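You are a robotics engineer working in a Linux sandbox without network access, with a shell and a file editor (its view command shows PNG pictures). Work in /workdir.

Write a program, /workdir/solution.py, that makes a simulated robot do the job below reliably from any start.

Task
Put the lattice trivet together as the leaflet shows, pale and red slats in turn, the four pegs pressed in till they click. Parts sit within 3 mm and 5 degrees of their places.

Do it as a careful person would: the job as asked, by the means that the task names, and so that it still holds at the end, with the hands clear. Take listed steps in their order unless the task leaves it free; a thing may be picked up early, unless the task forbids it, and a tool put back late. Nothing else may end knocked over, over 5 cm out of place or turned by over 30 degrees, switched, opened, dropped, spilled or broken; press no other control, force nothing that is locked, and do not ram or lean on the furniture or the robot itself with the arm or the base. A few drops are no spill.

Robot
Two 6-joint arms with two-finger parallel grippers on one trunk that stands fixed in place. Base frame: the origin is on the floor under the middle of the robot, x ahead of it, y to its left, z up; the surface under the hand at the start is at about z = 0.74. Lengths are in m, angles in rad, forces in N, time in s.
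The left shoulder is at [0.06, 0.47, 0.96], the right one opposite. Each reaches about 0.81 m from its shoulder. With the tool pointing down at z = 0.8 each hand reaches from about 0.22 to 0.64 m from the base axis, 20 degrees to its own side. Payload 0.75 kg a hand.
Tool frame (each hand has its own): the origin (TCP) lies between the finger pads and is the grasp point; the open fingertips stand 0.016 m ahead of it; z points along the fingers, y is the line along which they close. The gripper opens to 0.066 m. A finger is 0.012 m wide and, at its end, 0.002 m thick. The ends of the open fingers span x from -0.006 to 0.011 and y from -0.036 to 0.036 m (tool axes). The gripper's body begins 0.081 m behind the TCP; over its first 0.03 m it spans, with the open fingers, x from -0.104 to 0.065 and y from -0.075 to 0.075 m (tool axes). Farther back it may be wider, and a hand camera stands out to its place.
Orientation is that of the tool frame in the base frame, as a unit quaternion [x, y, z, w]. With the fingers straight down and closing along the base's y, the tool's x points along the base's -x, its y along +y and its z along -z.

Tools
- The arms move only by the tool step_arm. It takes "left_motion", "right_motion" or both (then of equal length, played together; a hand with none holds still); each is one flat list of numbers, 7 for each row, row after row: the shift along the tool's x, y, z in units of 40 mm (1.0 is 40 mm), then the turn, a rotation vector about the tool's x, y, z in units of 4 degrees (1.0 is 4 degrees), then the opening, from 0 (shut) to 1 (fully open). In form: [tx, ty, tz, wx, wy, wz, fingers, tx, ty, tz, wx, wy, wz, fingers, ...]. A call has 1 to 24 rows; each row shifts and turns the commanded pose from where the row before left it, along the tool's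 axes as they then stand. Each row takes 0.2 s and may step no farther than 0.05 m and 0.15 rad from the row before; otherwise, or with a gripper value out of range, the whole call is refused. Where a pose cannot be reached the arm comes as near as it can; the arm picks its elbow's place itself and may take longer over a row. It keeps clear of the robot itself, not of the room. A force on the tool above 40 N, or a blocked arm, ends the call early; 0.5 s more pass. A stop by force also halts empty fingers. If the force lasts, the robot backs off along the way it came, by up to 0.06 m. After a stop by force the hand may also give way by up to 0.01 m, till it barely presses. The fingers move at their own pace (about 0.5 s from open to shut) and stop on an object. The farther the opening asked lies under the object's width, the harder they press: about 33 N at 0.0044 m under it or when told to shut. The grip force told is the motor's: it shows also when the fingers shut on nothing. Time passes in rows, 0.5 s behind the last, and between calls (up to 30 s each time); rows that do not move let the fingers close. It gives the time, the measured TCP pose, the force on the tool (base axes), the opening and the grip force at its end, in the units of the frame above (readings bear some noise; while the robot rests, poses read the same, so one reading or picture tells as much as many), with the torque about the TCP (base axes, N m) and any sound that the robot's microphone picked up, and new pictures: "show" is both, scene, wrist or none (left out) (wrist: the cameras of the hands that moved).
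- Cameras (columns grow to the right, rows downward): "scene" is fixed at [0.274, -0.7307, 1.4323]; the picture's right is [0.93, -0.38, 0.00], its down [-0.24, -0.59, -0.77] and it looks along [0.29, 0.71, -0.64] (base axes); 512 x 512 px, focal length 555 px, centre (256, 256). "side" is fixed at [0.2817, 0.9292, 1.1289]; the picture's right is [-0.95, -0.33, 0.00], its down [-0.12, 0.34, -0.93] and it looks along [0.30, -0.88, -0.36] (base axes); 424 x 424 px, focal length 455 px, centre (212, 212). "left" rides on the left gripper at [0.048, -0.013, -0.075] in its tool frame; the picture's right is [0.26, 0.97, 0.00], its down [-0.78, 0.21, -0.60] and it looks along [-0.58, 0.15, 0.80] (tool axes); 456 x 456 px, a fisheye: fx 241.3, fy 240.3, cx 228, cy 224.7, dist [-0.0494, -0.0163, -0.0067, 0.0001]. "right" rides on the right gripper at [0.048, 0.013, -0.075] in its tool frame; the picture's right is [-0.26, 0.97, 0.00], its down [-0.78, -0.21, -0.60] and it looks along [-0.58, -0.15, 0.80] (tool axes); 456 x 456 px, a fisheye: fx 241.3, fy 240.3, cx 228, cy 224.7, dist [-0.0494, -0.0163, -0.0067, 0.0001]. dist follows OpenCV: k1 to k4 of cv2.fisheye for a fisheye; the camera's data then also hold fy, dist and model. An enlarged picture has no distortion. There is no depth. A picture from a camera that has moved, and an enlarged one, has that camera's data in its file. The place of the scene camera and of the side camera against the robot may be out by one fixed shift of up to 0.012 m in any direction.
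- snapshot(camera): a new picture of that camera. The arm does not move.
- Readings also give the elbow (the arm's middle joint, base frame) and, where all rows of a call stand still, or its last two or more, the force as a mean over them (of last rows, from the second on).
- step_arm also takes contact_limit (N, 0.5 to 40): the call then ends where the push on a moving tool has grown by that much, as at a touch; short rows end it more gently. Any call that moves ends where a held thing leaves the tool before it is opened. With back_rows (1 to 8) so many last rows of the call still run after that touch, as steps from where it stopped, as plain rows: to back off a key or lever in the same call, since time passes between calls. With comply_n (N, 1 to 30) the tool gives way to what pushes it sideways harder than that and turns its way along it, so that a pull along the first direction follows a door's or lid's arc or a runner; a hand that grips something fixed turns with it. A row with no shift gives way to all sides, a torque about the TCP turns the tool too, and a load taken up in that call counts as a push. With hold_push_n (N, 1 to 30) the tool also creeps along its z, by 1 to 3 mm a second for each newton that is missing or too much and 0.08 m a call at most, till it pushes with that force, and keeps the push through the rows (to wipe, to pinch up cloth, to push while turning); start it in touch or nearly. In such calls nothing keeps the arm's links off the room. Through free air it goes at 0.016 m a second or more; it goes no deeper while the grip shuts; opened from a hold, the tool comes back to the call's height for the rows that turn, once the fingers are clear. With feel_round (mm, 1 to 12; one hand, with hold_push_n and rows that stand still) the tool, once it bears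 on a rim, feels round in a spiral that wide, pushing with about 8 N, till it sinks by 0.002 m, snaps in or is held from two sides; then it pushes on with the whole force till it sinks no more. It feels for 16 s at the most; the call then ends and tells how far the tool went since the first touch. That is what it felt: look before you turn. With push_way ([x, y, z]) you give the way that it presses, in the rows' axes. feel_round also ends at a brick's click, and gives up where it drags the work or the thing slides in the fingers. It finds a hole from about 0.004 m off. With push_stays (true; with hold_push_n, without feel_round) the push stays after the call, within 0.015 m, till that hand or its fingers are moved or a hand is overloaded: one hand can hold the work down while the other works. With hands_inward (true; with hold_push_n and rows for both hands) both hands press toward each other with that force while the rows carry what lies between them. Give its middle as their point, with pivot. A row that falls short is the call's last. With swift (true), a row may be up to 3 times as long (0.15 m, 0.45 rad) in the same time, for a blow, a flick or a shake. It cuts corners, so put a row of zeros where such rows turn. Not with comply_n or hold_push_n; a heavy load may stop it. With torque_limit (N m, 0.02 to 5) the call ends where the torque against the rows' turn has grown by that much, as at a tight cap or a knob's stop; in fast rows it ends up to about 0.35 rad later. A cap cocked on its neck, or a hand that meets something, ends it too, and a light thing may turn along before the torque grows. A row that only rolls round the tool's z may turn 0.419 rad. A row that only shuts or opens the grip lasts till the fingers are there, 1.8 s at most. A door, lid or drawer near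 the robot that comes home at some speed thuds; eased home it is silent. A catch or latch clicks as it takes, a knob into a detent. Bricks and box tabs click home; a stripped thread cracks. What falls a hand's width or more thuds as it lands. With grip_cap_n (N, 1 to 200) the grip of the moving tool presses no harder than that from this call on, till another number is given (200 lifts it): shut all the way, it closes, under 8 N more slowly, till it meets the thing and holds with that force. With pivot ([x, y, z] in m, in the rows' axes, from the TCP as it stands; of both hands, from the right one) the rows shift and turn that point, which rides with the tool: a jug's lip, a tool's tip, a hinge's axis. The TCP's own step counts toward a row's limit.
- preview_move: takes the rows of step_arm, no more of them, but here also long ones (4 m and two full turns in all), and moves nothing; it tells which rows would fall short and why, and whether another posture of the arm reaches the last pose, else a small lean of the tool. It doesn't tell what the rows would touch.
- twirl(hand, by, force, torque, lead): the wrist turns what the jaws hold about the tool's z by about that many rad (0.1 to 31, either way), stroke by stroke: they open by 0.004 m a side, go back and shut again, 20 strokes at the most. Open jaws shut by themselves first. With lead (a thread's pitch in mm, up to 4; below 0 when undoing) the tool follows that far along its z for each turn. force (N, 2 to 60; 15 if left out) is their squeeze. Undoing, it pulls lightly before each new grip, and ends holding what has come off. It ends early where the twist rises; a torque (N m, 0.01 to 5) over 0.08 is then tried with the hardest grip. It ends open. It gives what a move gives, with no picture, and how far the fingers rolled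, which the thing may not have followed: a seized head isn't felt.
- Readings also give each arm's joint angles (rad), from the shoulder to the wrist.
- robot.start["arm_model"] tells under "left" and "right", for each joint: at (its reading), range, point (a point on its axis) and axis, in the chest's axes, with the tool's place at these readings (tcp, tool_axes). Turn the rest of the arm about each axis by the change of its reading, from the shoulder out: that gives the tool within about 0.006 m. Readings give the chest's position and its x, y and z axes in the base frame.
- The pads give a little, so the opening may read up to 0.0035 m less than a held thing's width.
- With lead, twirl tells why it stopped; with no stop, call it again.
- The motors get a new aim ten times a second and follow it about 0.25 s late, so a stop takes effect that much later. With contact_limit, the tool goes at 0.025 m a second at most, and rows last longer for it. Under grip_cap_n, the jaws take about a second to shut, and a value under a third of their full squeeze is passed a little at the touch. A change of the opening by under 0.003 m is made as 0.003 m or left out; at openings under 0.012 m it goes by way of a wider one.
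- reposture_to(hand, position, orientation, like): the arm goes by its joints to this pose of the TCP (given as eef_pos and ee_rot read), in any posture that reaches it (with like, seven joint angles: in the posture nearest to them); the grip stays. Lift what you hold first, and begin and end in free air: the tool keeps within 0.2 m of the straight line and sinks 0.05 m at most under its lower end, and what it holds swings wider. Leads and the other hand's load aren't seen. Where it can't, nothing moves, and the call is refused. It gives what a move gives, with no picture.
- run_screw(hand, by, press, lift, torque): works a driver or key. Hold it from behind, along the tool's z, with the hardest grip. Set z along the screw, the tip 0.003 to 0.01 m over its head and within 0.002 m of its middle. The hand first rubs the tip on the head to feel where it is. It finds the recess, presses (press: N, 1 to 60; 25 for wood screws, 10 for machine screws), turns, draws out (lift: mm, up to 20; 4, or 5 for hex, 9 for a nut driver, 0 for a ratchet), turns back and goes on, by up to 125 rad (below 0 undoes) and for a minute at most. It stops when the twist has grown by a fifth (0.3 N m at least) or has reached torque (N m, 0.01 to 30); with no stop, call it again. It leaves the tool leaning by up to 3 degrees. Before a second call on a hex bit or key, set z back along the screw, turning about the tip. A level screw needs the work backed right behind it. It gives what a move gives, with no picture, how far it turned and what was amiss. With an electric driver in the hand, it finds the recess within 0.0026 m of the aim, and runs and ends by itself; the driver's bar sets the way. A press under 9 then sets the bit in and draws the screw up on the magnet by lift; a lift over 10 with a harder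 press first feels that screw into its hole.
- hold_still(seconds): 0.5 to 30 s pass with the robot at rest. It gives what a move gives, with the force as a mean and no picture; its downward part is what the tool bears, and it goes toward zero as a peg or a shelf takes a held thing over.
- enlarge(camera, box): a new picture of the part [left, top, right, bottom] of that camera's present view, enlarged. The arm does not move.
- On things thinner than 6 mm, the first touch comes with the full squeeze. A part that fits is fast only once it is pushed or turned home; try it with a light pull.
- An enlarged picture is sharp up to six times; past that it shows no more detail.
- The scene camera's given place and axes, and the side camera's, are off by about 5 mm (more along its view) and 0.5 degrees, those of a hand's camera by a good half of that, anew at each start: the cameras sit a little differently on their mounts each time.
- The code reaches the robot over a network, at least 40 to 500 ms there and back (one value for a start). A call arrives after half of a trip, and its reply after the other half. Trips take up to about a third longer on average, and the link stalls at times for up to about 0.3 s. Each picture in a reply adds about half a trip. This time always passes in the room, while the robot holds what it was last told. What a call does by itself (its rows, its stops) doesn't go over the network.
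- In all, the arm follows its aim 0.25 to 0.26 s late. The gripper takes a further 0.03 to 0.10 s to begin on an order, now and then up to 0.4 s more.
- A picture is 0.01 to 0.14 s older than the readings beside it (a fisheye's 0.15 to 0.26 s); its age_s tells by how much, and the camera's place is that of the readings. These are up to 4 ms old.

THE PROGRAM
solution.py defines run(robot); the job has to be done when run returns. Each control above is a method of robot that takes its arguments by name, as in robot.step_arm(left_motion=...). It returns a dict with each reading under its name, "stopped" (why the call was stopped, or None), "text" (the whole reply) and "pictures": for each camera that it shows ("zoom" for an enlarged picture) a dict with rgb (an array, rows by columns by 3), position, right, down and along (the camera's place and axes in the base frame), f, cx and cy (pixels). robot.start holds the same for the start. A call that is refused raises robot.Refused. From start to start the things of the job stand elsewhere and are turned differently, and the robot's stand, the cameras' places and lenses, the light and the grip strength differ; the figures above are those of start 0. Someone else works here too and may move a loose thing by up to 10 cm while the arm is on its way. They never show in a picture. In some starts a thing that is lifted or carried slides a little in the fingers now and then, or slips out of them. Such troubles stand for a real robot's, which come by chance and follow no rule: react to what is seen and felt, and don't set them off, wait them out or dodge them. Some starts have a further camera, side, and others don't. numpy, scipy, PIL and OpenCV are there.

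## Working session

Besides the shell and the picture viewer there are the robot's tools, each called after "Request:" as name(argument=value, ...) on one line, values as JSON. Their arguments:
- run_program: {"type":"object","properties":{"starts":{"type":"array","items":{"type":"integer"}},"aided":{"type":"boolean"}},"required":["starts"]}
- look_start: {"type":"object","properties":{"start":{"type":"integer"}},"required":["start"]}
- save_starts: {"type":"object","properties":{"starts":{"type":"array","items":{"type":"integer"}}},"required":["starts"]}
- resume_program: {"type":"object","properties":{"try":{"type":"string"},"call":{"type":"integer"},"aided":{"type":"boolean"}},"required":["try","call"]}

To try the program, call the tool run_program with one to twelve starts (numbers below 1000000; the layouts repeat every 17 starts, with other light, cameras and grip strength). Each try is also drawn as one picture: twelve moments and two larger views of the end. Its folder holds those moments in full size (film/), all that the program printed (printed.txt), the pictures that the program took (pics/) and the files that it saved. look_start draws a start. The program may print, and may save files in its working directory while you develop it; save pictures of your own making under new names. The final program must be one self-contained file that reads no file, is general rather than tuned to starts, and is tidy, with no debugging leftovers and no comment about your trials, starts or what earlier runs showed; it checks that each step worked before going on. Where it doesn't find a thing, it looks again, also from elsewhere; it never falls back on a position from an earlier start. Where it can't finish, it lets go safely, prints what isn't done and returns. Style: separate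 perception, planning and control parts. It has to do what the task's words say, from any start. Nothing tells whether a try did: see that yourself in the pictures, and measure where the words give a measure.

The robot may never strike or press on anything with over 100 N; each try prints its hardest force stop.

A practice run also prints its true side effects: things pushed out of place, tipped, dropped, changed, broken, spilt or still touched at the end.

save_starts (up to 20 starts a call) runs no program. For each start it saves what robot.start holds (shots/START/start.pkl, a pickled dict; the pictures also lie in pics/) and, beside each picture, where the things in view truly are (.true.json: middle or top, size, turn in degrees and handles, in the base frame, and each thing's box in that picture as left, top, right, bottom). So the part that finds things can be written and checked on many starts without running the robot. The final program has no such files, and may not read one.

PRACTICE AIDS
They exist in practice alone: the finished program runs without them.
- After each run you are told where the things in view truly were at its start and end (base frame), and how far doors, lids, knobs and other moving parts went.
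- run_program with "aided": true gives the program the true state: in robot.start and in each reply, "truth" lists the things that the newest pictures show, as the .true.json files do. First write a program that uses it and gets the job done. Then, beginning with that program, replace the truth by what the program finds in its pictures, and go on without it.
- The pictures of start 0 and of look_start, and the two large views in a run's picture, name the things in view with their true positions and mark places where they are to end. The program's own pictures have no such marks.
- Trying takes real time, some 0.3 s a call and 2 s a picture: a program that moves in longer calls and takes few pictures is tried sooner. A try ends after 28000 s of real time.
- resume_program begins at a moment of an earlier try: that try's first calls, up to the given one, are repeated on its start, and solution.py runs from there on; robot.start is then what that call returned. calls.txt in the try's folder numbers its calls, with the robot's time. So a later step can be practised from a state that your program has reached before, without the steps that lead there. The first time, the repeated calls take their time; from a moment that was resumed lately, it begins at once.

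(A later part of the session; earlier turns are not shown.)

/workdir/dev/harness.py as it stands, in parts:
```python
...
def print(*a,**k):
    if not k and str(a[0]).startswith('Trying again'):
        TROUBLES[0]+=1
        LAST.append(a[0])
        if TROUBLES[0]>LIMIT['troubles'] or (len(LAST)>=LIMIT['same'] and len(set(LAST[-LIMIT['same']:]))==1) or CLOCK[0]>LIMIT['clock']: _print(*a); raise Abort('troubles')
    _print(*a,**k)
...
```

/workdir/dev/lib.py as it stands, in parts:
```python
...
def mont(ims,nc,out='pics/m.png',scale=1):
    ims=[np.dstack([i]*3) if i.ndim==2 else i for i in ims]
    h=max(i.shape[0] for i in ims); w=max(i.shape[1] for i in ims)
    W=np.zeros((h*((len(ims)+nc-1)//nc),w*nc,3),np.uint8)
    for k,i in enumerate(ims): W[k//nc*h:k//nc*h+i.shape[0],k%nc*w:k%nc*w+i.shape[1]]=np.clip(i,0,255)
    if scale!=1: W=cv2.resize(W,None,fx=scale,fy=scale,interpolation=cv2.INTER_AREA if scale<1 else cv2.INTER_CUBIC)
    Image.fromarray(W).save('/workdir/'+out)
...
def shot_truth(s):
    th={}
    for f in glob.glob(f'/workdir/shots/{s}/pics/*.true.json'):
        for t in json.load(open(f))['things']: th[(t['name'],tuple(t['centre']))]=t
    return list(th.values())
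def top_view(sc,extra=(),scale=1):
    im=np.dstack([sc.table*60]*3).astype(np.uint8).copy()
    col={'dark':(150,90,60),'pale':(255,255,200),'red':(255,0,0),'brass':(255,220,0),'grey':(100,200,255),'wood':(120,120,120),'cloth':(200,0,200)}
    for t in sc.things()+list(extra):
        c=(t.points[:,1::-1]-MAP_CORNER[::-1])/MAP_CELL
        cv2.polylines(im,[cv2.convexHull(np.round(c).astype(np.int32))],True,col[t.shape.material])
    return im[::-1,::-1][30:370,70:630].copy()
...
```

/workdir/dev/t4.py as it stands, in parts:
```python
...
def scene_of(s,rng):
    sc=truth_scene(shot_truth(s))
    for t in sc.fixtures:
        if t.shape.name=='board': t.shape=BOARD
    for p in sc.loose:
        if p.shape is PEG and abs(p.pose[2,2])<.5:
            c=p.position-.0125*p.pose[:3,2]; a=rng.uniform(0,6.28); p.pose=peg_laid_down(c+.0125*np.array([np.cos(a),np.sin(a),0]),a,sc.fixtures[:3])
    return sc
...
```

```bash
cd /workdir/dev; cat truth.py | head -40; (python3 t4.py 0 7 12 > /tmp/a.txt 2>&1 & python3 t4.py 15 16; wait; cat /tmp/a.txt); python3 - <<'E'
from t4 import *
ims=[]
for s in (0,7,12,15,16,3):
    sc=scene_of(s,np.random.default_rng(s)); ims.append(top_view(sc))
mont(ims,2)
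for s in (0,7):
    for t in shot_truth(s):
        if 'slat' in t['name'] or 'bar' in t['name']: print(s,t['name'],t['centre'],t['yaw'],t['tilt'])
E
```

```text
SH={'long dark runner':RUNNER,'pale slat':PALE_SLAT,'red slat':RED_SLAT,'end bar':END_BAR,'brass peg':PEG}
def truth_scene(truth):
    sc=Scene(); sc.fixtures=[]; xs=map_points(0)
    for t in truth:
        n=t['name']; c=np.array(t['centre']) if 'centre' in t else None
        if n=='trivet frame': sc.frame=Thing(FRAME,flat_pose(*c[:2],.765,t['yaw']*DEG))
        elif 'board' in n:
            w=flat_pose(*c[:2],.74,t['yaw']*DEG+np.pi/2); sc.fixtures.append(blk('board',w,(.33,.24,.01)))
            if 'runner' in n: sc.fixtures.append(blk('holder',w@shift([-.005,.098,.01]),(.2,.03,.028))); bx=c[0]; mid=c[1]-.297
            else: bx=c[0]; mid=c[1]+.297
        elif n in SH:
            sh=SH[n]; yaw=t['yaw']*DEG+(np.pi/2 if n=='end bar' else 0); w=flat_pose(*c,yaw)
            if sh is PEG: w=w@spin(Y,t['tilt']*DEG)@shift([0,0,.0125])
            elif t['tilt']>60: w=w@spin(X,t['tilt']*DEG)
            sc.loose.append(Thing(sh,w))
    names=[t['name'] for t in truth]
    if 'runner board' not in names:
        w=flat_pose(bx,mid+.297,.74,0); sc.fixtures+=[blk('board',w,(.33,.24,.01)),blk('holder',w@shift([-.005,.098,.01]),(.2,.03,.028))]
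    if 'slat board' not in names: sc.fixtures.append(blk('board',flat_pose(bx,mid-.297,.74,0),(.33,.24,.01)))
    sc.fixtures+=[blk('leaflet',flat_pose(bx+.265,mid,.74,0),(.193,.42,.265)),blk('cloth',flat_pose(.695,.567,.74,0),(.17,.175,.035)),blk('cloth',flat_pose(.675,-.545,.74,0),(.17,.17,.07))]
    sc.table=(xs[...,0]>bx-.33)&(np.abs(xs[...,1])<.62)
    return sc
def blk(n,w,size): return Thing(block(n,*size),w)
15 pal:r24H12>6 red:r30k7[2.0]>30 end:r42k7[2.8]>42 peg:l49>30 peg:l0>0 peg:l24r-15>60 peg:l41k16[3.7]H18>6 9.6
16 run:l0H12>6 end:r36k7[2.5]>36 peg:l19>60 peg:l37>42 peg:l19>60 peg:l30sH18>24 8.1
0 !!pale slat[array([ 727., -320.,  746.])] end:r36k7[2.9]>36 peg:l0>0 peg:l11sH18>36 peg:l23H18>6 peg:l33L[3.9]D(0.44,0.26) peg:l25>54 14.5
7 run:l42>42(1.3) !!red slat[array([ 573., -254.,  746.])] peg:l19>60 peg:l28r-15>54 peg:l41H18>6 !!peg[array([747., 296., 750.])] 6.7
12 end:r36k7[2.5]>36 peg:l19>60 peg:l19>60 peg:l35H18>6 peg:l19r15H18>6 10.5
0 pale slat [0.409, -0.301, 0.763] -88.0 0
0 red slat [0.547, -0.296, 0.763] -88.0 0
0 pale slat [0.727, -0.32, 0.746] -90.0 90
0 red slat [0.61, -0.308, 0.763] 91.0 0
0 pale slat [0.501, -0.298, 0.763] -88.0 0
0 end bar [0.55, 0.339, 0.756] -90.0 0
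0 end bar [0.654, -0.292, 0.756] 2.0 0
7 pale slat [0.677, -0.439, 0.763] -24.0 0
7 red slat [0.533, -0.391, 0.763] -88.0 0
7 pale slat [0.378, -0.28, 0.763] -172.0 0
7 red slat [0.573, -0.254, 0.746] 0.0 90
7 pale slat [0.487, -0.392, 0.763] -88.0 0
7 end bar [0.55, 0.239, 0.756] -90.0 0
7 end bar [0.701, -0.356, 0.755] -92.0 6
```

View /workdir/pics/m.png

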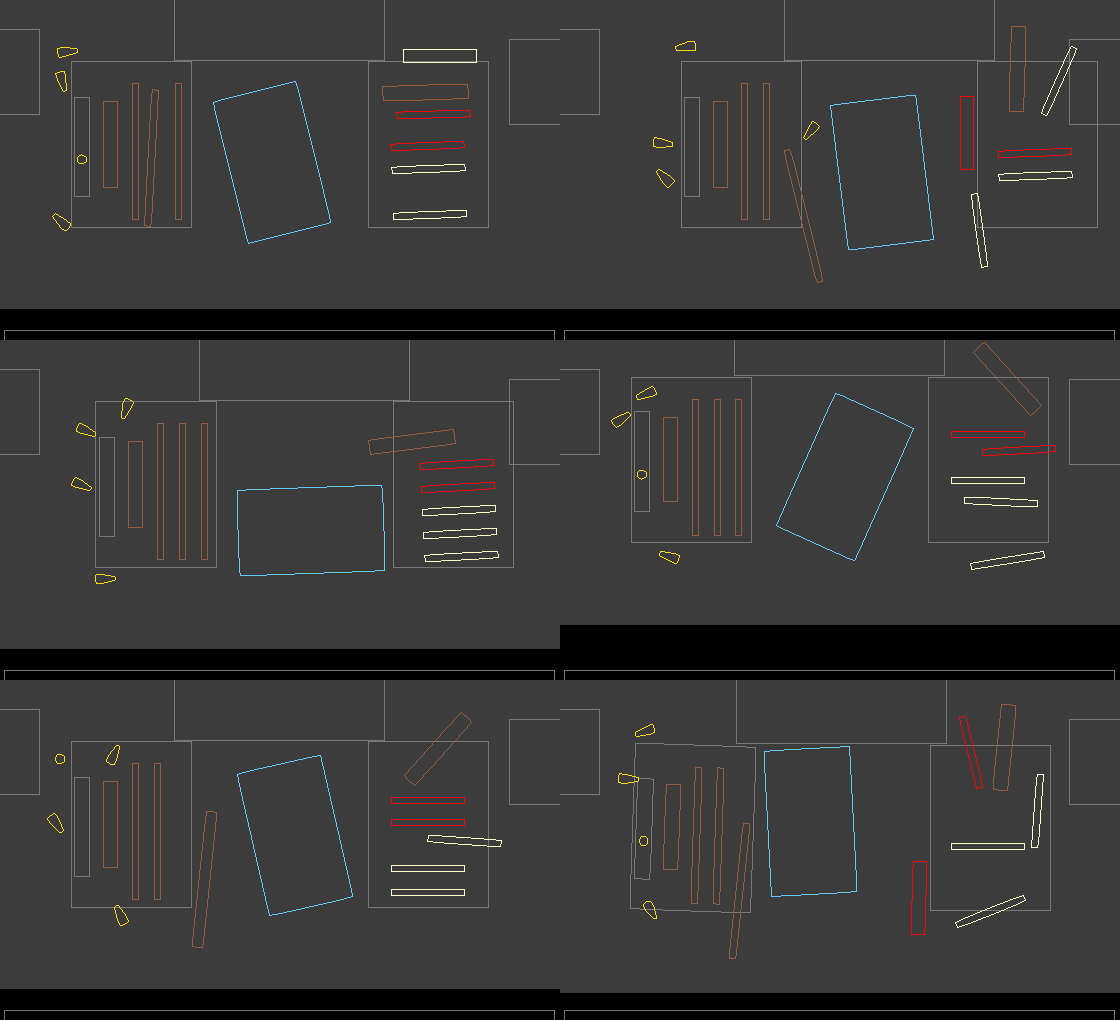

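```bash
cd /workdir; wc -l src/*.py; cat build.py; cat dev/harness.py; cat dev/ed.py
```

```text
   127 src/p0_head.py
   386 src/p1_model.py
   452 src/p2_picture.py
   272 src/p2x_find.py
    83 src/p3_calib.py
   484 src/p4_plan.py
   190 src/p5_arm.py
   403 src/p6_skills.py
   178 src/p7_job.py
  2575 total
import sys,glob
parts=sorted(glob.glob('/workdir/src/p*.py'))
def source(): return ''.join(open(f).read() for f in parts)
if __name__=='__main__':
    s=source()
    for f in sys.argv[1:]: s+='\n\n'+open(f).read()
    open('/workdir/solution.py','w').write(s.rstrip('\n')+'\n')
import pickle,sys,time,os,traceback,io
np.set_printoptions(precision=1,suppress=True,linewidth=250)
TEXTS=open('texts.txt','a'); NOTES=open('notes.txt','a'); COUNT=[0]; SHOTS=[0]; CLOCK=[0]
def draw(p,things,scale=1,around=()):
    im=cv2.resize(p.rgb,None,fx=scale,fy=scale,interpolation=cv2.INTER_CUBIC).copy()
    for t in things:
        e=EdgeSamples(p,t.shape,t.pose,around)
        for (u,v),pol in zip(e.pixels*scale,e.polarity): im[max(0,int(v-.5)):int(v+1.5),max(0,int(u-.5)):int(u+1.5)]=(0,160,255) if pol else (0,255,0)
    return im
def pack(p): return dict(side=p.arm.side,joints=p.joints,data=dict(p.data,rgb=cv2.imencode('.png',p.rgb)[1]),kin=p.arm.kinematics.__dict__,mount=p.arm.mount,gap=p.arm.gap,colour=p.arm.table_colour)
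def note(*a,picture=None,things=(),pictures=()):
    tag=''
    for p in ([picture] if picture is not None else pictures):
        SHOTS[0]+=1; tag=f'[n{SHOTS[0]:03d}]'
        pickle.dump(dict(pack(p),things=[(t.shape.name,t.pose) for t in things],fitted=sorted(JOB[0].scene.fitted)),open(f'n{SHOTS[0]:03d}.pkl','wb'))
    print(f'#{COUNT[0]}',tag,*[f'{x:.3f}' if isinstance(x,float) else x for x in a],file=NOTES,flush=True)
_call=Link.call
def _counted(self,control,**kw):
    try: r=_call(self,control,**kw)
    finally: COUNT[0]+=1
    CLOCK[0]=r['clock']
    extra=[l for l in r['text'].split('\n') if not l.startswith(('left','right','chest','clock','taken')) and 'stops so far' not in l and 'times; it has an f' not in l and l.strip()]
    if extra: note('   reply',[l.replace('; the commanded pose now lies on the row\'s line, as far along as the tool got','').replace('the force on the tool changed by as much as was asked','touch') for l in extra])
    if not COUNT[0]%50: print(list(r),r['text'],file=TEXTS,flush=True)
    return r
Link.call=_counted
SHAPES={s.name:s for s in (FRAME,RUNNER,PALE_SLAT,RED_SLAT,END_BAR,PEG,BOARD,HOLDER,LEAFLET)}
JOB=[None]
class Saver(pickle.Pickler):
    def persistent_id(s,o):
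        if isinstance(o,Shape) and SHAPES.get(o.name) is o: return ('shape',o.name)
        if isinstance(o,Link): return ('link',)
        if isinstance(o,type) and globals().get(o.__name__) is o and o.__module__ in(__name__,'<run_path>'): return ('class',o.__name__)
    def reducer_override(s,o):
        if type(o).__name__ in('Job','Worker','Scene','Arm','Thing','Kinematics','Lens','Sighting','Shape'): return object.__new__,(type(o),),o.__dict__
        return NotImplemented
LIMIT={'troubles':8,'clock':2400,'same':3}; TROUBLES=[0]; LAST=[]
class Abort(Exception): pass
_print=print
def print(*a,**k):
    if not k and str(a[0]).startswith('Trying again'):
        TROUBLES[0]+=1
        LAST.append(a[0])
        if TROUBLES[0]>LIMIT['troubles'] or (len(LAST)>=LIMIT['same'] and len(set(LAST[-LIMIT['same']:]))==1) or CLOCK[0]>LIMIT['clock']: _print(*a); raise Abort('troubles')
    _print(*a,**k)
_run0=run
def run(robot):
    try: _run0(robot)
    except Abort as e: _print('ABORT',e)
    _print(f'clock {CLOCK[0]:.0f} calls {COUNT[0]} cpu {time.process_time():.0f}')
def checkpoint(job,name):
    if CLOCK[0]>LIMIT['clock']: raise Abort('clock')
    with open(f'cp_{COUNT[0]}.pkl','wb') as f: Saver(f).dump((job,COUNT[0],SHOTS[0],{k:v for k,v in job.worker.link.reply.items() if k!='pictures'}))
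    note('== checkpoint',name,f'clock {CLOCK[0]:.0f} cpu {time.process_time():.0f}')
def restore(robot,path):
    link=Link(robot)
    class Loader(pickle.Unpickler):
        def persistent_load(s,k): return SHAPES[k[1]] if k[0]=='shape' else link if k[0]=='link' else globals()[k[1]]
    job,COUNT[0],SHOTS[0],reply=Loader(open(path,'rb')).load(); link.reply={**reply,**link.reply}; JOB[0]=job; return job
_init=Job.__init__
def _remember(self,robot): _init(self,robot); JOB[0]=self
Job.__init__=_remember
def resume_from(path):
    def init(self,robot):
        _init(self,robot) if 'left' in robot.start.get('pictures',{}) and 'right' in robot.start['pictures'] else None
        self.__dict__.update(restore(robot,'/workdir/runs/'+path).__dict__); JOB[0]=self
        for a in self.arms: a.reset_trim(); a.aim=a.joints
    Job.__init__=init; Job.get_ready=lambda self:None
def sub(p,*pairs):
    p='/workdir/'+p; s=open(p).read()
    for a,b in pairs:
        if isinstance(a,tuple):
            i=s.index(a[0]); j=s.index(a[1],i) if a[1] else len(s); s=s[:i]+b+s[j:]
        else:
            assert a in s,a; s=s.replace(a,b)
    open(p,'w').write(s)
```

```bash
cd /workdir; cat src/p0_head.py src/p1_model.py
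```

```text
"""Puts the lattice trivet together with two arms and their hand cameras.

The file has five parts: models (geometry, shapes, kinematics), perception,
planning, control, and the job that ties them together.
"""
import functools
import itertools

import cv2
import numpy as np
from scipy.optimize import least_squares
from scipy.spatial.transform import Rotation

MM = 0.001
DEG = np.pi / 180
X, Y, Z = np.eye(3)


class Trouble(Exception):
    """A step did not work out."""


# =============================================================================
# Models: geometry
# =============================================================================

def turn(vector):
    """Rotation matrices of rotation vectors."""
    vector = np.array(vector, float)
    return Rotation.from_rotvec(vector.reshape(-1, 3)).as_matrix().reshape(vector.shape + (3,))


def rotvec(rotation):
    """Rotation vectors of rotation matrices or poses."""
    matrix = np.array(rotation[..., :3, :3])
    return Rotation.from_matrix(matrix.reshape(-1, 3, 3)).as_rotvec().reshape(matrix.shape[:-1])


def pose(rotation=np.eye(3), position=(0, 0, 0)):
    """Homogeneous matrices from rotations and positions."""
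    rotation, position = np.asarray(rotation), np.asarray(position)
    out = np.zeros(np.broadcast_shapes(rotation.shape[:-2], position.shape[:-1]) + (4, 4))
    out[..., :3, :3], out[..., :3, 3], out[..., 3, 3] = rotation, position, 1
    return out


def shift(vector):
    return pose(position=vector)


def spin(axis, angle):
    return pose(turn(np.multiply.outer(angle, axis)))


def nudge(twist):
    """The pose of a six-vector: a rotation vector, then a shift."""
    return pose(turn(twist[..., :3]), twist[..., 3:])


def twist_of(step):
    return np.concatenate([rotvec(step), step[..., :3, 3]], -1)


def flat_pose(x, y, z, yaw):
    return pose(turn(np.multiply.outer(yaw, Z)), np.stack(np.broadcast_arrays(x, y, z), -1))


def yaw_of(where):
    return np.arctan2(where[..., 1, 0], where[..., 0, 0])


def inverse(where):
    back = np.swapaxes(where[..., :3, :3], -1, -2)
    return pose(back, -(back @ where[..., :3, 3:])[..., 0])


def apply(where, points):
    return points @ np.swapaxes(where[..., :3, :3], -1, -2) + where[..., None, :3, 3]


def between(start, end, share):
    """Poses on the straight way from one pose to another."""
    share = np.asarray(share)[..., None]
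    rotation = start[:3, :3] @ turn(share * rotvec(inverse(start) @ end))
    return pose(rotation, start[:3, 3] + share * (end[:3, 3] - start[:3, 3]))


def norm(vectors):
    return np.linalg.norm(vectors, axis=-1)


def unit(vectors):
    return vectors / np.maximum(norm(vectors), 1e-12)[..., None]


def wrap(angle, period=2 * np.pi):
    return (angle + period / 2) % period - period / 2


def combinations(*values):
    """Every combination of the given values, as one array for each of them."""
    return [grid.ravel() for grid in np.meshgrid(*values, indexing="ij")]


def box_points(box, spacing):
    """Points spread over the faces of a box, given by two opposite corners."""
    low, high = np.asarray(box, float)
    axes = [np.linspace(a, b, int(np.ceil((b - a) / spacing)) + 1) for a, b in zip(low, high)]
    points = np.stack(combinations(*axes), 1)
    return points[((points == low) | (points == high)).any(1)]


def box_distance(points, box):
    """Distance of points from a box, negative inside."""
    excess = np.maximum(box[0] - points, points - box[1])
    return norm(np.maximum(excess, 0)) + np.minimum(excess.max(-1), 0)


def first_hit(eye, points, boxes):
    """Where the rays from eye through points first meet boxes; 1 is at the point."""
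    ray = points - eye
    ray = np.where(np.abs(ray) < 1e-9, 1e-9, ray)[:, None]
    a, b = (boxes[:, 0] - eye) / ray, (boxes[:, 1] - eye) / ray
    near, far = np.minimum(a, b).max(-1), np.maximum(a, b).min(-1)
    return np.where((near < far) & (near > 0), near, np.inf).min(1)


# =============================================================================
# Models: the parts of the trivet
# =============================================================================

TABLE = 0.74
BOARD_THICKNESS = 0.010
FRAME_HEIGHT = 0.025
POCKET_DEPTH = 0.020
RUNNER_ROWS = np.array([-45, 0, 45]) * MM
SLAT_ROWS = np.array([-86, -43, 0, 43, 86]) * MM
HOLE_X, HOLE_Y = 0.130, 0.068
HOLE_RIM = 0.0057
NOTCH_WIDTH = 0.013
CHAMFER = 0.0015


def line_edge(start, end, face, other_face, convex=True):
    """Samples of an edge: point, tangent, its faces' normals, convexity, length."""
    start, end = np.asarray(start, float), np.asarray(end, float)
    length = norm(end - start)
    count = max(3, int(length / 0.005))
    points = start + np.outer((np.arange(count) + 0.8) / (count + 0.6), end - start)
    rest = np.r_[unit(end - start), face, other_face, convex, length / count]
    return np.c_[points, np.tile(rest, (count, 1))]


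def round_edge(centre, radius, face, outward=1, count=16):
    """Samples of a cylinder's rim, or with outward 0 of a hole's."""
    spokes = turn(np.outer(np.arange(count) * 2 * np.pi / count, Z)) @ X
    return np.c_[centre + radius * spokes, np.cross(Z, spokes), np.tile(face, (count, 1)),
                 outward * spokes, np.ones(count), np.full(count, radius * 2 * np.pi / count)]


def prism_edges(outline, axis, depth, pocket=False):
    """Edges of a prism that reaches from its anticlockwise outline against axis."""
    ahead = np.roll(outline, -1, 0)
    normals = unit(np.cross(ahead - outline, axis)) * (-1 if pocket else 1)
    drop, edges = -depth * axis, []
    for i, (a, b) in enumerate(zip(outline, ahead)):
        if norm(b - a) > 2 * CHAMFER:
            edges.append(line_edge(a, b, axis, normals[i]))
            edges.append(line_edge(a + drop, b + drop, axis if pocket else -axis, normals[i], not pocket))
        edges.append(line_edge(a, a + drop, normals[i - 1], normals[i], normals[i - 1] @ (b - a) < 0))
    return edges


def rectangle(half_x, half_y, z):
    return np.array([[-half_x, -half_y, z], [half_x, -half_y, z], [half_x, half_y, z], [-half_x, half_y, z]])


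class Shape:
    """A part's solid as boxes and its edges as samples, z up as in the finished trivet."""

    def __init__(self, name, material, boxes, edges=(np.zeros((0, 14)),)):
        self.name, self.material = name, material
        self.boxes = np.sort(np.array(boxes, float), axis=1)
        self.bounds = np.array([self.boxes[:, 0].min(0), self.boxes[:, 1].max(0)])
        self.size = self.bounds[1] - self.bounds[0]
        self.edges = np.vstack(edges)
        self.symmetries = spin(Z, np.array([0, np.pi]))

    def points(self):
        return np.vstack([box_points(box, 0.013) for box in self.boxes])

    def edges_from(self, eye):
        """The edge samples for an eye at this place in the shape's frame."""
        return self.edges

    def covers(self, eye, points):
        """Whether the rays from eye through points meet the shape's material."""
        return np.isfinite(first_hit(eye, points, self.boxes))


class NotchedBar(Shape):
    """A runner (notches up, way 1) or a slat (notches down, way -1)."""

    def __init__(self, name, material, length, height, rows, depth, way):
        half, top, side, c = length / 2, height / 2, 0.006, CHAMFER
        ends = np.r_[half, np.add.outer(rows[::-1], [NOTCH_WIDTH / 2, -NOTCH_WIDTH / 2]).ravel(), -half]
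        profile = [(-half, -top), (half, -top)]
        boxes = [[[-half, -side, -top * way], [half, side, (top - depth) * way]]]
        for a, b in ends.reshape(-1, 2):
            profile += [(a, top - depth)] * bool(a < half)
            profile += [(a, top - c), (a - c, top), (b + c, top), (b, top - c)]
            profile += [(b, top - depth)] * bool(b > -half)
            boxes.append([[a, -side, -top * way], [b, side, top * way]])
        outline = np.array([(x, -side * way, z * way) for x, z in profile])
        super().__init__(name, material, boxes, prism_edges(outline, -Y * way, 2 * side))
        self.teeth = ends.reshape(-1, 2).mean(1)


class EndBar(Shape):
    def __init__(self):
        edges = prism_edges(rectangle(0.085, 0.014, 0.006), Z, 0.012)
        for x, way in itertools.product((-HOLE_Y, HOLE_Y), (-1, 1)):
            edges.append(round_edge([x, 0, 0.006 * way], HOLE_RIM, Z * way, 0))
        super().__init__("end bar", "dark", [[[-0.085, -0.014, -0.006], [0.085, 0.014, 0.006]]], edges)
        self.symmetries = np.vstack([self.symmetries, self.symmetries @ spin(X, np.pi)])
        self.teeth = np.linspace(-0.072, 0.072, 7)


class Peg(Shape):
    """A peg with its origin in the middle of its head and its shaft along -z; both ends are rounded."""

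    HEAD, SHAFT, ROUNDING = 0.011, 0.026, 0.002

    def __init__(self):
        self.cylinders = [(0.009, -self.HEAD / 2, self.HEAD / 2), (0.004, -self.HEAD / 2 - self.SHAFT, -self.HEAD / 2)]
        boxes = [[[-r, -r, low], [r, r, high]] for r, low, high in self.cylinders]
        super().__init__("peg", "brass", boxes, [round_edge(-self.HEAD / 2 * Z, 0.009, -Z, count=32)])
        self.boxes = self.boxes * [0.7, 0.7, 1]
        self.points = np.vstack([round_edge(z * Z, r, Z)[:, :3] for r, low, high in self.cylinders for z in (low, high)])
        self.symmetries = spin(Z, np.arange(24) * 15 * DEG)

    def edges_from(self, eye):
        edges, towards = [self.edges], unit(eye * [1, 1, 0])
        for (radius, low, high), end in zip(self.cylinders, (1, -1)):
            for side in np.outer((-radius, radius), np.cross(Z, towards)):
                ends = side + np.outer(np.linspace(low + 1.2 * MM, high - 1.2 * MM, 3 - end), Z)
                edges += [line_edge(a, b, towards, -towards) for a, b in zip(ends, ends[1:])]
            rim = round_edge(((high if end > 0 else low) - end * self.ROUNDING) * Z, radius - self.ROUNDING, Z,
                             count=24 + 8 * end)
            sights = unit(eye - rim[:, :3])
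            normals = unit(np.cross(rim[:, 3:6], sights))
            normals *= np.sign(normals @ (end * Z) + (normals * rim[:, 9:12]).sum(1))[:, None]
            outline = (normals @ (end * Z) > -0.1) & ((normals * rim[:, 9:12]).sum(1) > -0.1)
            edges.append(np.c_[rim[:, :3] + self.ROUNDING * normals, rim[:, 3:6], sights, -sights, rim[:, 12:]][outline])
        return np.vstack(edges)

    def covers(self, eye, points):
        ray, hit = points - eye, np.zeros(len(points), bool)
        nearest = -(ray[:, :2] @ eye[:2]) / np.maximum((ray[:, :2] ** 2).sum(1), 1e-12)
        for radius, low, high in self.cylinders:
            ends = (np.array([[low], [high]]) - eye[2]) / np.where(ray[:, 2] == 0, 1e-9, ray[:, 2])
            share = np.clip(nearest, ends.min(0), ends.max(0))
            hit |= norm(eye[:2] + share[:, None] * ray[:, :2]) < radius
        return hit


def tip_of(peg):
    """Where the tip of a peg at this pose is."""
    return peg[:3, 3] - (Peg.HEAD / 2 + Peg.SHAFT) * peg[:3, 2]


class Frame(Shape):
    """The frame with its origin in the middle of its top; its material is the grey floor."""

    OUTER, INNER, SLOT_END, SLOT_HALF = (0.145, 0.085), (0.115, 0.075), 0.1367, 0.0066

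    def __init__(self):
        (ox, oy), (ix, iy), end, low = self.OUTER, self.INNER, self.SLOT_END, -FRAME_HEIGHT
        steps = np.r_[-iy, np.add.outer(RUNNER_ROWS, [-self.SLOT_HALF, self.SLOT_HALF]).ravel(), iy]
        side = [(end if i % 2 else ix, y, 0) for i in range(7) for y in steps[i:i + 2]]
        pocket = np.vstack([side, np.multiply(side, [-1, -1, 0])])
        edges = prism_edges(rectangle(ox, oy, 0), Z, FRAME_HEIGHT) + prism_edges(pocket, Z, POCKET_DEPTH, True)
        edges = [edge[edge[:, 2] > low + MM] for edge in edges]
        boxes = [[[-ox, -oy, low], [ox, oy, -POCKET_DEPTH]]]
        for way in (-1, 1):
            boxes += [[[-ox, way * iy, low], [ox, way * oy, 0]], [[way * end, -oy, low], [way * ox, oy, 0]]]
            boxes += [[[way * ix, a, low], [way * ox, b, 0]] for a, b in steps.reshape(-1, 2)]
            edges += [round_edge([way * HOLE_X, y, 0], 0.0044, Z, 0) for y in (-HOLE_Y, HOLE_Y)]
        super().__init__("frame", "grey", boxes, edges)

    def covers(self, eye, points):
        floor = first_hit(eye, points, self.boxes[:1])
        return floor < first_hit(eye, points, self.boxes[1:] + np.array([[-1e-5], [1e-5]]))


FRAME = Frame()
RUNNER = NotchedBar("runner", "dark", 0.272, 0.020, SLAT_ROWS, 0.010, 1)
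PALE_SLAT = NotchedBar("pale slat", "pale", 0.146, 0.026, RUNNER_ROWS, 0.007, -1)
RED_SLAT = NotchedBar("red slat", "red", 0.146, 0.026, RUNNER_ROWS, 0.007, -1)
END_BAR = EndBar()
PEG = Peg()
PEG_LYING = 79 * DEG

# The leaflet's steps in order: a shape and its place in the frame's frame.
STEPS = (
    [(RUNNER, flat_pose(0, y, -0.010, 0)) for y in RUNNER_ROWS]
    + [(PALE_SLAT, flat_pose(x, 0, -0.004, np.pi / 2)) for x in SLAT_ROWS[::2]]
    + [(RED_SLAT, flat_pose(x, 0, -0.004, np.pi / 2)) for x in SLAT_ROWS[1::2]]
    + [(END_BAR, flat_pose(x, 0, 0.006, np.pi / 2)) for x in (-HOLE_X, HOLE_X)]
    + [(PEG, flat_pose(x, y, 0.0175, 0)) for x in (-HOLE_X, HOLE_X) for y in (-HOLE_Y, HOLE_Y)]
)
GROUPS = [[0, 1, 2], [3, 4, 5], [6, 7], [8, 9], [10, 11, 12, 13]]
KINDS = (RUNNER, RED_SLAT, END_BAR, PALE_SLAT, PEG)


@functools.lru_cache(None)
def assembly(steps):
    """The frame with the parts of these steps in their places, as one shape."""
    members = [(FRAME, pose())] + [STEPS[step] for step in steps]
    edges = [np.c_[apply(place, shape.edges[:, :3]),
                   (shape.edges[:, 3:12].reshape(-1, 3) @ place[:3, :3].T).reshape(-1, 9), shape.edges[:, 12:]]
             for shape, place in members]
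    return Shape("trivet", "grey", np.vstack([apply(place, shape.boxes) for shape, place in members]), edges)


class Thing:
    """A shape at a pose, and how well the pictures bear that out."""

    evidence = match = seen = 0.0
    inspected = False

    def __init__(self, shape, where, score=1.0):
        self.shape, self.pose, self.score = shape, where, score

    @property
    def position(self):
        return self.pose[:3, 3]

    @property
    def points(self):
        return apply(self.pose, self.shape.points)

    @property
    def extent(self):
        """Opposite corners of the level box around it."""
        corners = apply(self.pose, np.stack(combinations(*self.shape.bounds.T), 1))
        return np.array([corners.min(0), corners.max(0)])


def block(name, x, y, z, holes=()):
    """A plain box with its origin in the middle of its foot, and holes along its top."""
    edges = prism_edges(rectangle(x / 2, y / 2, z), Z, z) + [round_edge([at, 0, z], 0.0046, Z, 0) for at in holes]
    return Shape(name, "wood", [[[-x / 2, -y / 2, 0], [x / 2, y / 2, z]]], edges)


def ground(points, things):
    """The height of what lies under points: the table, or one of these level things."""
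    heights = np.full(points.shape[:-1], TABLE)
    for thing in things:
        near = ((points[..., :2] > thing.extent[0, :2]) & (points[..., :2] < thing.extent[1, :2])).all(-1)
        local = apply(inverse(thing.pose), points[near])[:, None, :2]
        low, high = np.moveaxis(thing.shape.boxes, 1, 0)
        over = ((local > low[:, :2]) & (local < high[:, :2])).all(-1)
        heights[near] = np.maximum(heights[near], (over * (thing.position[2] + high[:, 2])).max(1))
    return heights


TRUNK = Thing(block("robot's trunk", 0.06, 1.1, 0.093), shift([0.148, 0, TABLE]))


class Scene:
    """What is known of the table; the fitted parts are kept by step, in the frame's frame."""

    def __init__(self):
        self.table = self.frame = None
        self.loose, self.fitted = [], {}
        self.fixtures = [Thing(block("unexplored", 0.3, 0.7, 0.28), shift([0.84, 0, TABLE]))]

    def parts(self):
        return self.loose + [Thing(part.shape, self.frame.pose @ part.pose) for part in self.fitted.values()]

    def bar_hole(self, step):
        """The step of the end bar that a peg's step goes through, and the middle of that hole's upper rim."""
        bar = GROUPS[3][int(STEPS[step][1][0, 3] > 0)]
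        holes = apply(self.fitted[bar].pose, np.outer([-HOLE_Y, HOLE_Y], X))
        hole = min(holes, key=lambda hole: norm(hole - STEPS[step][1][:3, 3]))
        return bar, apply(self.frame.pose, np.array([[*hole[:2], END_BAR.size[2]]]))[0]

    def missing(self, shape):
        """How many parts of a shape are neither fitted nor known to lie somewhere."""
        return sum(wanted is shape for wanted, _ in STEPS) - sum(part.shape is shape for part in self.parts())

    def things(self, without=None, fitted=True):
        things = [TRUNK] + self.fixtures + [self.frame] * bool(self.frame) + (self.parts() if fitted else self.loose)
        return [thing for thing in things if thing is not without]


# =============================================================================
# Models: the arms
# =============================================================================

UPPER_ARM = np.array([0.05955, 0, 0.3])
FOREARM = 0.3
HAND = 0.1997
JOINT_LOW = np.array([-1.6, -1.6, 0.15, -2.2, 0.12, -2.85])
JOINT_HIGH = np.array([1.6, 1.18, 2.9, 2.2, 2.1, 2.85])
FULL_OPENING = 0.066
FINGERTIP = np.array([0.0025, 0, 0.016])
FINGERTIP_HALF_WIDTH = 0.005

# Cross sections of a finger: z, least and greatest x, inner and outer y from its pad.
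FINGER = np.array([[16, -2.4, 7.4, 0, 2.6], [-20, -16, 14, 3, 18.5], [-32, -22, 16, 4.5, 22],
                   [-40, -26, 25, 5, 24], [-48, -28, 27, 5.5, 25], [-75, -21, 20, 6.5, 25]]) * MM


def finger_corners(gap, heights):
    """Corners of both fingers' cross sections, by finger, height and corner."""
    z, low, high, inner, outer = [np.interp(-heights, -FINGER[:, 0], column) for column in FINGER.T]
    corners = np.array([[x, gap / 2 + y, z] for x in (low, high) for y in (inner, outer)]).transpose(2, 0, 1)
    return np.array([corners, corners * [1, -1, 1]])


class Hand(Shape):
    """The gripper at a gap, in the tool frame, with the room that its points should keep."""

    BODY = np.array([[[-22, -75, -100], [22, 75, -70]], [[-35, -30, -200], [35, 30, -90]],
                     [[38, -24, -86], [61, 24, -66]], [[-108, -23, -136], [-66, 23, -95]]]) * MM

    def __init__(self, gap):
        corners = finger_corners(gap, np.array([16, 12, 8, 3, -3, -11, -20, -32, -42, -55, -70]) * MM)
        slices = np.concatenate([corners[:, :-1], corners[:, 1:]], 2).reshape(-1, 8, 3)
        super().__init__("hand", "dark", np.vstack([np.stack([slices.min(1), slices.max(1)], 1), self.BODY]))
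        middles = (corners[:, :, :2] + corners[:, :, 2:]) / 2
        self.points = np.vstack([corners.reshape(-1, 3), middles.reshape(-1, 3)]
                                + [box_points(box, 0.03) for box in self.BODY])
        self.margins = 0.04 * norm(self.points * [1, 0.5, 1] - FINGERTIP)


FOREARM_BULK = Shape("forearm", "dark", [[[-0.035, -0.035, -0.03], [0.035, 0.035, FOREARM + 0.03]]])


class Fingertips(Shape):
    """The outlines of both fingertips at a gap, about the place of the camera that sees them."""

    RIDGES = np.array([[[7.4, 2.6, 16], [12.4, 14.1, -10]], [[7.4, -0.3, 16], [-2.3, -0.3, 16]],
                       [[-2.3, -0.3, 16], [-11.5, 2.1, -10]]]) * MM

    def __init__(self, gap, camera):
        ridges = [(ridge + Y * gap / 2) * [1, way, 1] - camera for way in (1, -1) for ridge in self.RIDGES]
        edges = [line_edge(*np.linspace(a, b, 3)[i:i + 2], X, -X) for a, b in ridges for i in (0, 1)]
        super().__init__("fingertips", "dark", [[[0, 0, -1], [MM, MM, -0.9]]], edges)
        self.corners = [np.vstack(ridges[:3]), np.vstack(ridges[3:])]

    def covers(self, eye, points):
        def flat(places):
            return np.float32((places - eye)[:, :2] / (places - eye)[:, 2:])
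        hulls = [cv2.convexHull(flat(corners)) for corners in self.corners]
        return np.array([any(cv2.pointPolygonTest(hull, spot.tolist(), False) > 0 for hull in hulls)
                         for spot in flat(points)])


class Kinematics:
    """Joint readings and tool poses of one arm, with corrections of its joints, base and hand."""

    def __init__(self, side, corrections=np.zeros(18)):
        self.sign = -1 if side == "left" else 1
        self.shoulder = np.array([0.06, -0.47 * self.sign, 0.96])
        self.offsets = corrections[:6]
        self.base = shift(self.shoulder) @ nudge(corrections[6:12])
        self.hand = shift(HAND * Z) @ nudge(corrections[12:])

    def links(self, joints):
        """Poses of the elbow, the wrist and the tool."""
        q = np.moveaxis(joints + self.offsets, -1, 0)
        elbow = self.base @ spin(Z, self.sign * q[0]) @ spin(Y, q[1]) @ shift(UPPER_ARM)
        wrist = elbow @ spin(Y, q[2]) @ shift(FOREARM * Z)
        return elbow, wrist, wrist @ spin(Z, self.sign * q[3]) @ spin(Y, q[4]) @ spin(Z, self.sign * q[5]) @ self.hand

    def tool(self, joints):
        return self.links(joints)[2]

    def joints(self, tool):
        wrist = inverse(self.base) @ tool @ inverse(self.hand)
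        x, y, z = np.moveaxis(wrist[..., :3, 3], -1, 0)
        upper, skew = norm(UPPER_ARM), np.arctan2(UPPER_ARM[0], UPPER_ARM[2])
        bend = np.arccos(np.clip((x * x + y * y + z * z - upper ** 2 - FOREARM ** 2) / (2 * upper * FOREARM), -1, 1))
        waist = np.arctan2(y, x)
        shoulder = (np.arctan2(np.hypot(x, y), z) - skew
                    - np.arctan2(FOREARM * np.sin(bend), upper + FOREARM * np.cos(bend)))
        rest = inverse(spin(Z, waist) @ spin(Y, shoulder + bend + skew)) @ wrist
        return np.stack([self.sign * waist, shoulder, bend + skew,
                         self.sign * np.arctan2(rest[..., 1, 2], rest[..., 0, 2]),
                         np.arccos(np.clip(rest[..., 2, 2], -1, 1)),
                         self.sign * np.arctan2(rest[..., 2, 1], -rest[..., 2, 0])], -1) - self.offsets

    def stretch(self, tool):
        """Distance from the shoulder to the wrist."""
        return norm((tool @ inverse(self.hand))[..., :3, 3] - self.base[:3, 3])

    def reaches(self, tool, limit):
        """Whether tool poses lie within this stretch and the joints' ranges."""
        near = self.stretch(tool) < limit
        joints = self.joints(tool[near])
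        near[near] = ((joints > JOINT_LOW) & (joints < JOINT_HIGH)).all(-1)
        return near

    def shoulder_load(self, joints):
        """Torque of the arm's weight at the shoulder."""
        elbow, wrist, tool = [norm(link[..., :2, 3] - self.shoulder[:2]) for link in self.links(joints)]
        return 8.8 * elbow + 7.0 * wrist + 3.8 * tool
```

```bash
cd /workdir; cat src/p5_arm.py
```

```text
# =============================================================================
# Control: one arm
# =============================================================================

FAST, SLOW = 0.04, 0.002
EMPTY_GAP = 0.004


class Link:
    """The robot, and the readings that it gave last."""

    def __init__(self, robot):
        self.robot, self.reply = robot, robot.start

    def call(self, control, **arguments):
        try:
            self.reply = {**self.reply, **getattr(self.robot, control)(**arguments)}
        except self.robot.Refused as refusal:
            raise Trouble(f"{control} was refused: {refusal}") from None
        return self.reply

    def heard(self, sound):
        return any(line.startswith("heard") and sound in line for line in self.reply["text"].splitlines())


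class Arm:
    """Moves one arm to true poses, making up for its joints' offsets, sag and friction."""

    FRICTION = np.array([2.4, 5.8, 6.3, 2.2, 2.9, 2.8]) * 1e-3
    SLACK = np.array([0.5, 1.5, 1.5, 1.5, 2.0, 1.5]) * 1e-3
    COMPLIANCE = np.array([3.2, 3.2, 3.2, 15, 15, 15]) * 1e-3
    ROW_SHIFT, ROW_TURN, MOST_ROWS = 0.04, 4 * DEG, 24

    def __init__(self, link, side):
        self.link, self.side = link, side
        self.nominal = self.kinematics = Kinematics(side)
        self.lens = Lens(link.reply["pictures"][side])
        self.mount = inverse(self.read_tool) @ camera_pose(link.reply["pictures"][side])
        self.command = self.aim = self.joints
        self.ways = np.zeros(6)
        self.reset_trim()
        self.opening = 1.0
        self.load = self.table_colour = None

    def reading(self, name):
        return np.array(self.link.reply[f"{self.side}_{name}"])

    @property
    def read_tool(self):
        return pose(Rotation.from_quat(self.reading("ee_rot")).as_matrix(), self.reading("eef_pos"))

    @property
    def joints(self):
        return self.nominal.joints(self.read_tool)

    @property
    def tool(self):
        return self.kinematics.tool(self.joints)

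    @property
    def gap(self):
        return float(self.reading("finger_gap"))

    @property
    def force(self):
        return self.reading("wrist_force")

    @property
    def held(self):
        """The load in the base frame."""
        return Thing(self.load.shape, self.tool @ self.load.pose)

    @property
    def bulk(self):
        """The hand, the forearm and the load, as things in the other arm's way."""
        forearm = self.kinematics.links(self.joints)[0] @ spin(Y, self.joints[2])
        return [Thing(hand_for(self.gap), self.tool), Thing(FOREARM_BULK, forearm)] + ([self.held] if self.load else [])

    def picture(self, calibrated=True):
        return Picture(self, self.link.call("snapshot", camera=self.side)["pictures"][self.side], calibrated)

    def close_up(self, points):
        """An enlarged picture of these points."""
        pixels = self.lens.project(apply(inverse(self.tool @ self.mount), points))
        size = int(np.clip(np.ptp(pixels, axis=0).max() + 30, 80, self.lens.size))
        corner = np.clip((pixels.min(0) + pixels.max(0) - size) / 2, 0, self.lens.size - size).astype(int)
        reply = self.link.call("enlarge", camera=self.side, box=np.r_[corner, corner + size].tolist())
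        return Picture(self, reply["pictures"]["zoom"])

    def check_hold(self):
        if self.load and self.gap < EMPTY_GAP:
            raise Trouble(f"the {self.load.shape.name} has left the {self.side} hand")

    def reset_trim(self):
        """Forgets what was learnt about each joint's sag and friction, which change with the posture."""
        self.trim, self.trim_doubt = np.zeros((6, 2)), np.tile(np.diag([0.002, 0.0015]) ** 2, (6, 1, 1))

    def lead(self, joints):
        """How far the command has to be ahead of joints that move in their present ways."""
        load = self.kinematics.shoulder_load(joints)
        sag = np.array([0, 0.002 + 0.0032 * load, 0.0055, 0, 0, 0])
        return self.ways * (self.FRICTION + [0, 0.002 * load, 0, 0, 0, 0] + self.trim[:, 1]) - sag + self.trim[:, 0]

    def reposture(self, command):
        """Goes by the joints to a posture in free air; this also makes the command known."""
        goal = self.nominal.tool(command)
        self.link.call("reposture_to", hand=self.side, position=goal[:3, 3].tolist(),
                       orientation=Rotation.from_matrix(goal[:3, :3]).as_quat().tolist(),
                       like=np.insert(command, 2, 0).tolist())
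        self.command = command
        self.check_hold()

    def lose_track(self):
        """Takes the command to lie where the arm has come to rest."""
        self.ways = np.zeros(6)
        self.reset_trim()
        self.command = self.joints + self.lead(self.joints)

    def send(self, commands, still=1, **options):
        """Plays joint commands as rows; tells whether they ran to their end."""
        poses = self.nominal.tool(np.array([self.command] + list(commands) + list(commands[-1:]) * still))
        steps = twist_of(inverse(poses[:-1]) @ poses[1:])
        rows = np.c_[steps[:, 3:] / self.ROW_SHIFT, steps[:, :3] / self.ROW_TURN, np.full(len(steps), self.opening)]
        self.command = commands[-1]
        for batch in np.array_split(rows, -(-len(rows) // self.MOST_ROWS)):
            if self.link.call("step_arm", **{self.side + "_motion": batch.ravel().tolist()}, **options)["stopped"]:
                self.lose_track()
                self.check_hold()
                return False
        self.check_hold()
        return True

    def rows_between(self, start, end, pace):
        """Joint commands from start to end that move the tool by at most pace each."""
        tools = self.nominal.tool(np.linspace(start, end, 9))
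        steps = twist_of(inverse(tools[:-1]) @ tools[1:])
        count = 8 * max(norm(steps[:, 3:]).max() / pace, norm(steps[:, :3]).max() / min(0.135, 6 * pace))
        return list(np.linspace(start, end, int(count) + 2)[1:])

    def follow(self, path, pace=FAST, **options):
        """Moves through true joint postures."""
        joints, commands = self.joints, [self.command]
        for goal in path:
            moving = np.abs(goal - joints) > np.where((goal - joints) * self.ways > 0, 0, self.SLACK)
            self.ways = np.where(moving, np.sign(goal - joints), self.ways)
            commands += self.rows_between(commands[-1], joints + self.lead(joints), max(pace, 2 * SLOW))[:-1]
            joints = np.where(moving, goal, joints)
            commands += self.rows_between(commands[-1], joints + self.lead(joints), pace)
        self.aim = joints
        return self.send(commands[1:], **options)

    def line(self, goal, pace=FAST / 2, **options):
        """Moves the tool straight to a pose."""
        step = twist_of(inverse(self.tool) @ goal)
        count = int(max(norm(step[3:]) / 0.015, norm(step[:3]) / 0.1)) + 1
        tools = between(self.tool, goal, np.arange(1, count + 1) / count)
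        return self.follow(self.kinematics.joints(tools), pace, **options)

    def ease(self, goal):
        """Moves slowly through free air to a pose, and learns from how far each joint misses."""
        if self.line(goal, SLOW):
            effects = np.c_[np.ones(6), self.ways]
            spreads = (self.trim_doubt @ effects[..., None])[..., 0]
            gains = spreads / ((spreads * effects).sum(1, keepdims=True) + 0.0004 ** 2)
            self.trim += gains * np.clip(self.aim - self.joints, -0.02, 0.02)[:, None]
            self.trim_doubt += 0.0005 ** 2 * np.eye(2) - gains[..., None] * spreads[:, None]
            note('   ease', (self.tool - goal)[:3, 3] * 1000, (self.joints - self.aim) * 1000, self.ways.astype(int))

    def settle(self, goal):
        """Eases to a pose till the tool stands plumb with it."""
        for _ in range(4):
            self.ease(goal)
            if norm((self.tool - goal)[:3, 3] * [1, 1, 0.5]) < 0.8 * MM:
                break

    def bear_down(self, tool, force):
        """Presses straight down with a force, keeping the hand plumb over a tool pose."""
        goal = self.kinematics.joints(shift((self.tool - tool)[2, 3] * Z) @ tool)
        levers = (self.kinematics.tool(goal + MM * np.eye(6)) - self.kinematics.tool(goal))[:, 2, 3] / MM
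        self.ways = np.where(np.abs(levers) > 0.03, -np.sign(levers), self.ways)
        self.trim[:, 0] += 0.6 * (goal - self.joints)
        command = goal + self.lead(goal) - force * self.COMPLIANCE * levers
        return self.send(self.rows_between(self.command, command, SLOW), still=2)

    def grip(self, gap, **options):
        """Opens or shuts the fingers towards a gap."""
        self.opening = float(np.clip(gap / FULL_OPENING, 0, 1))
        self.send([self.command], **options)
```

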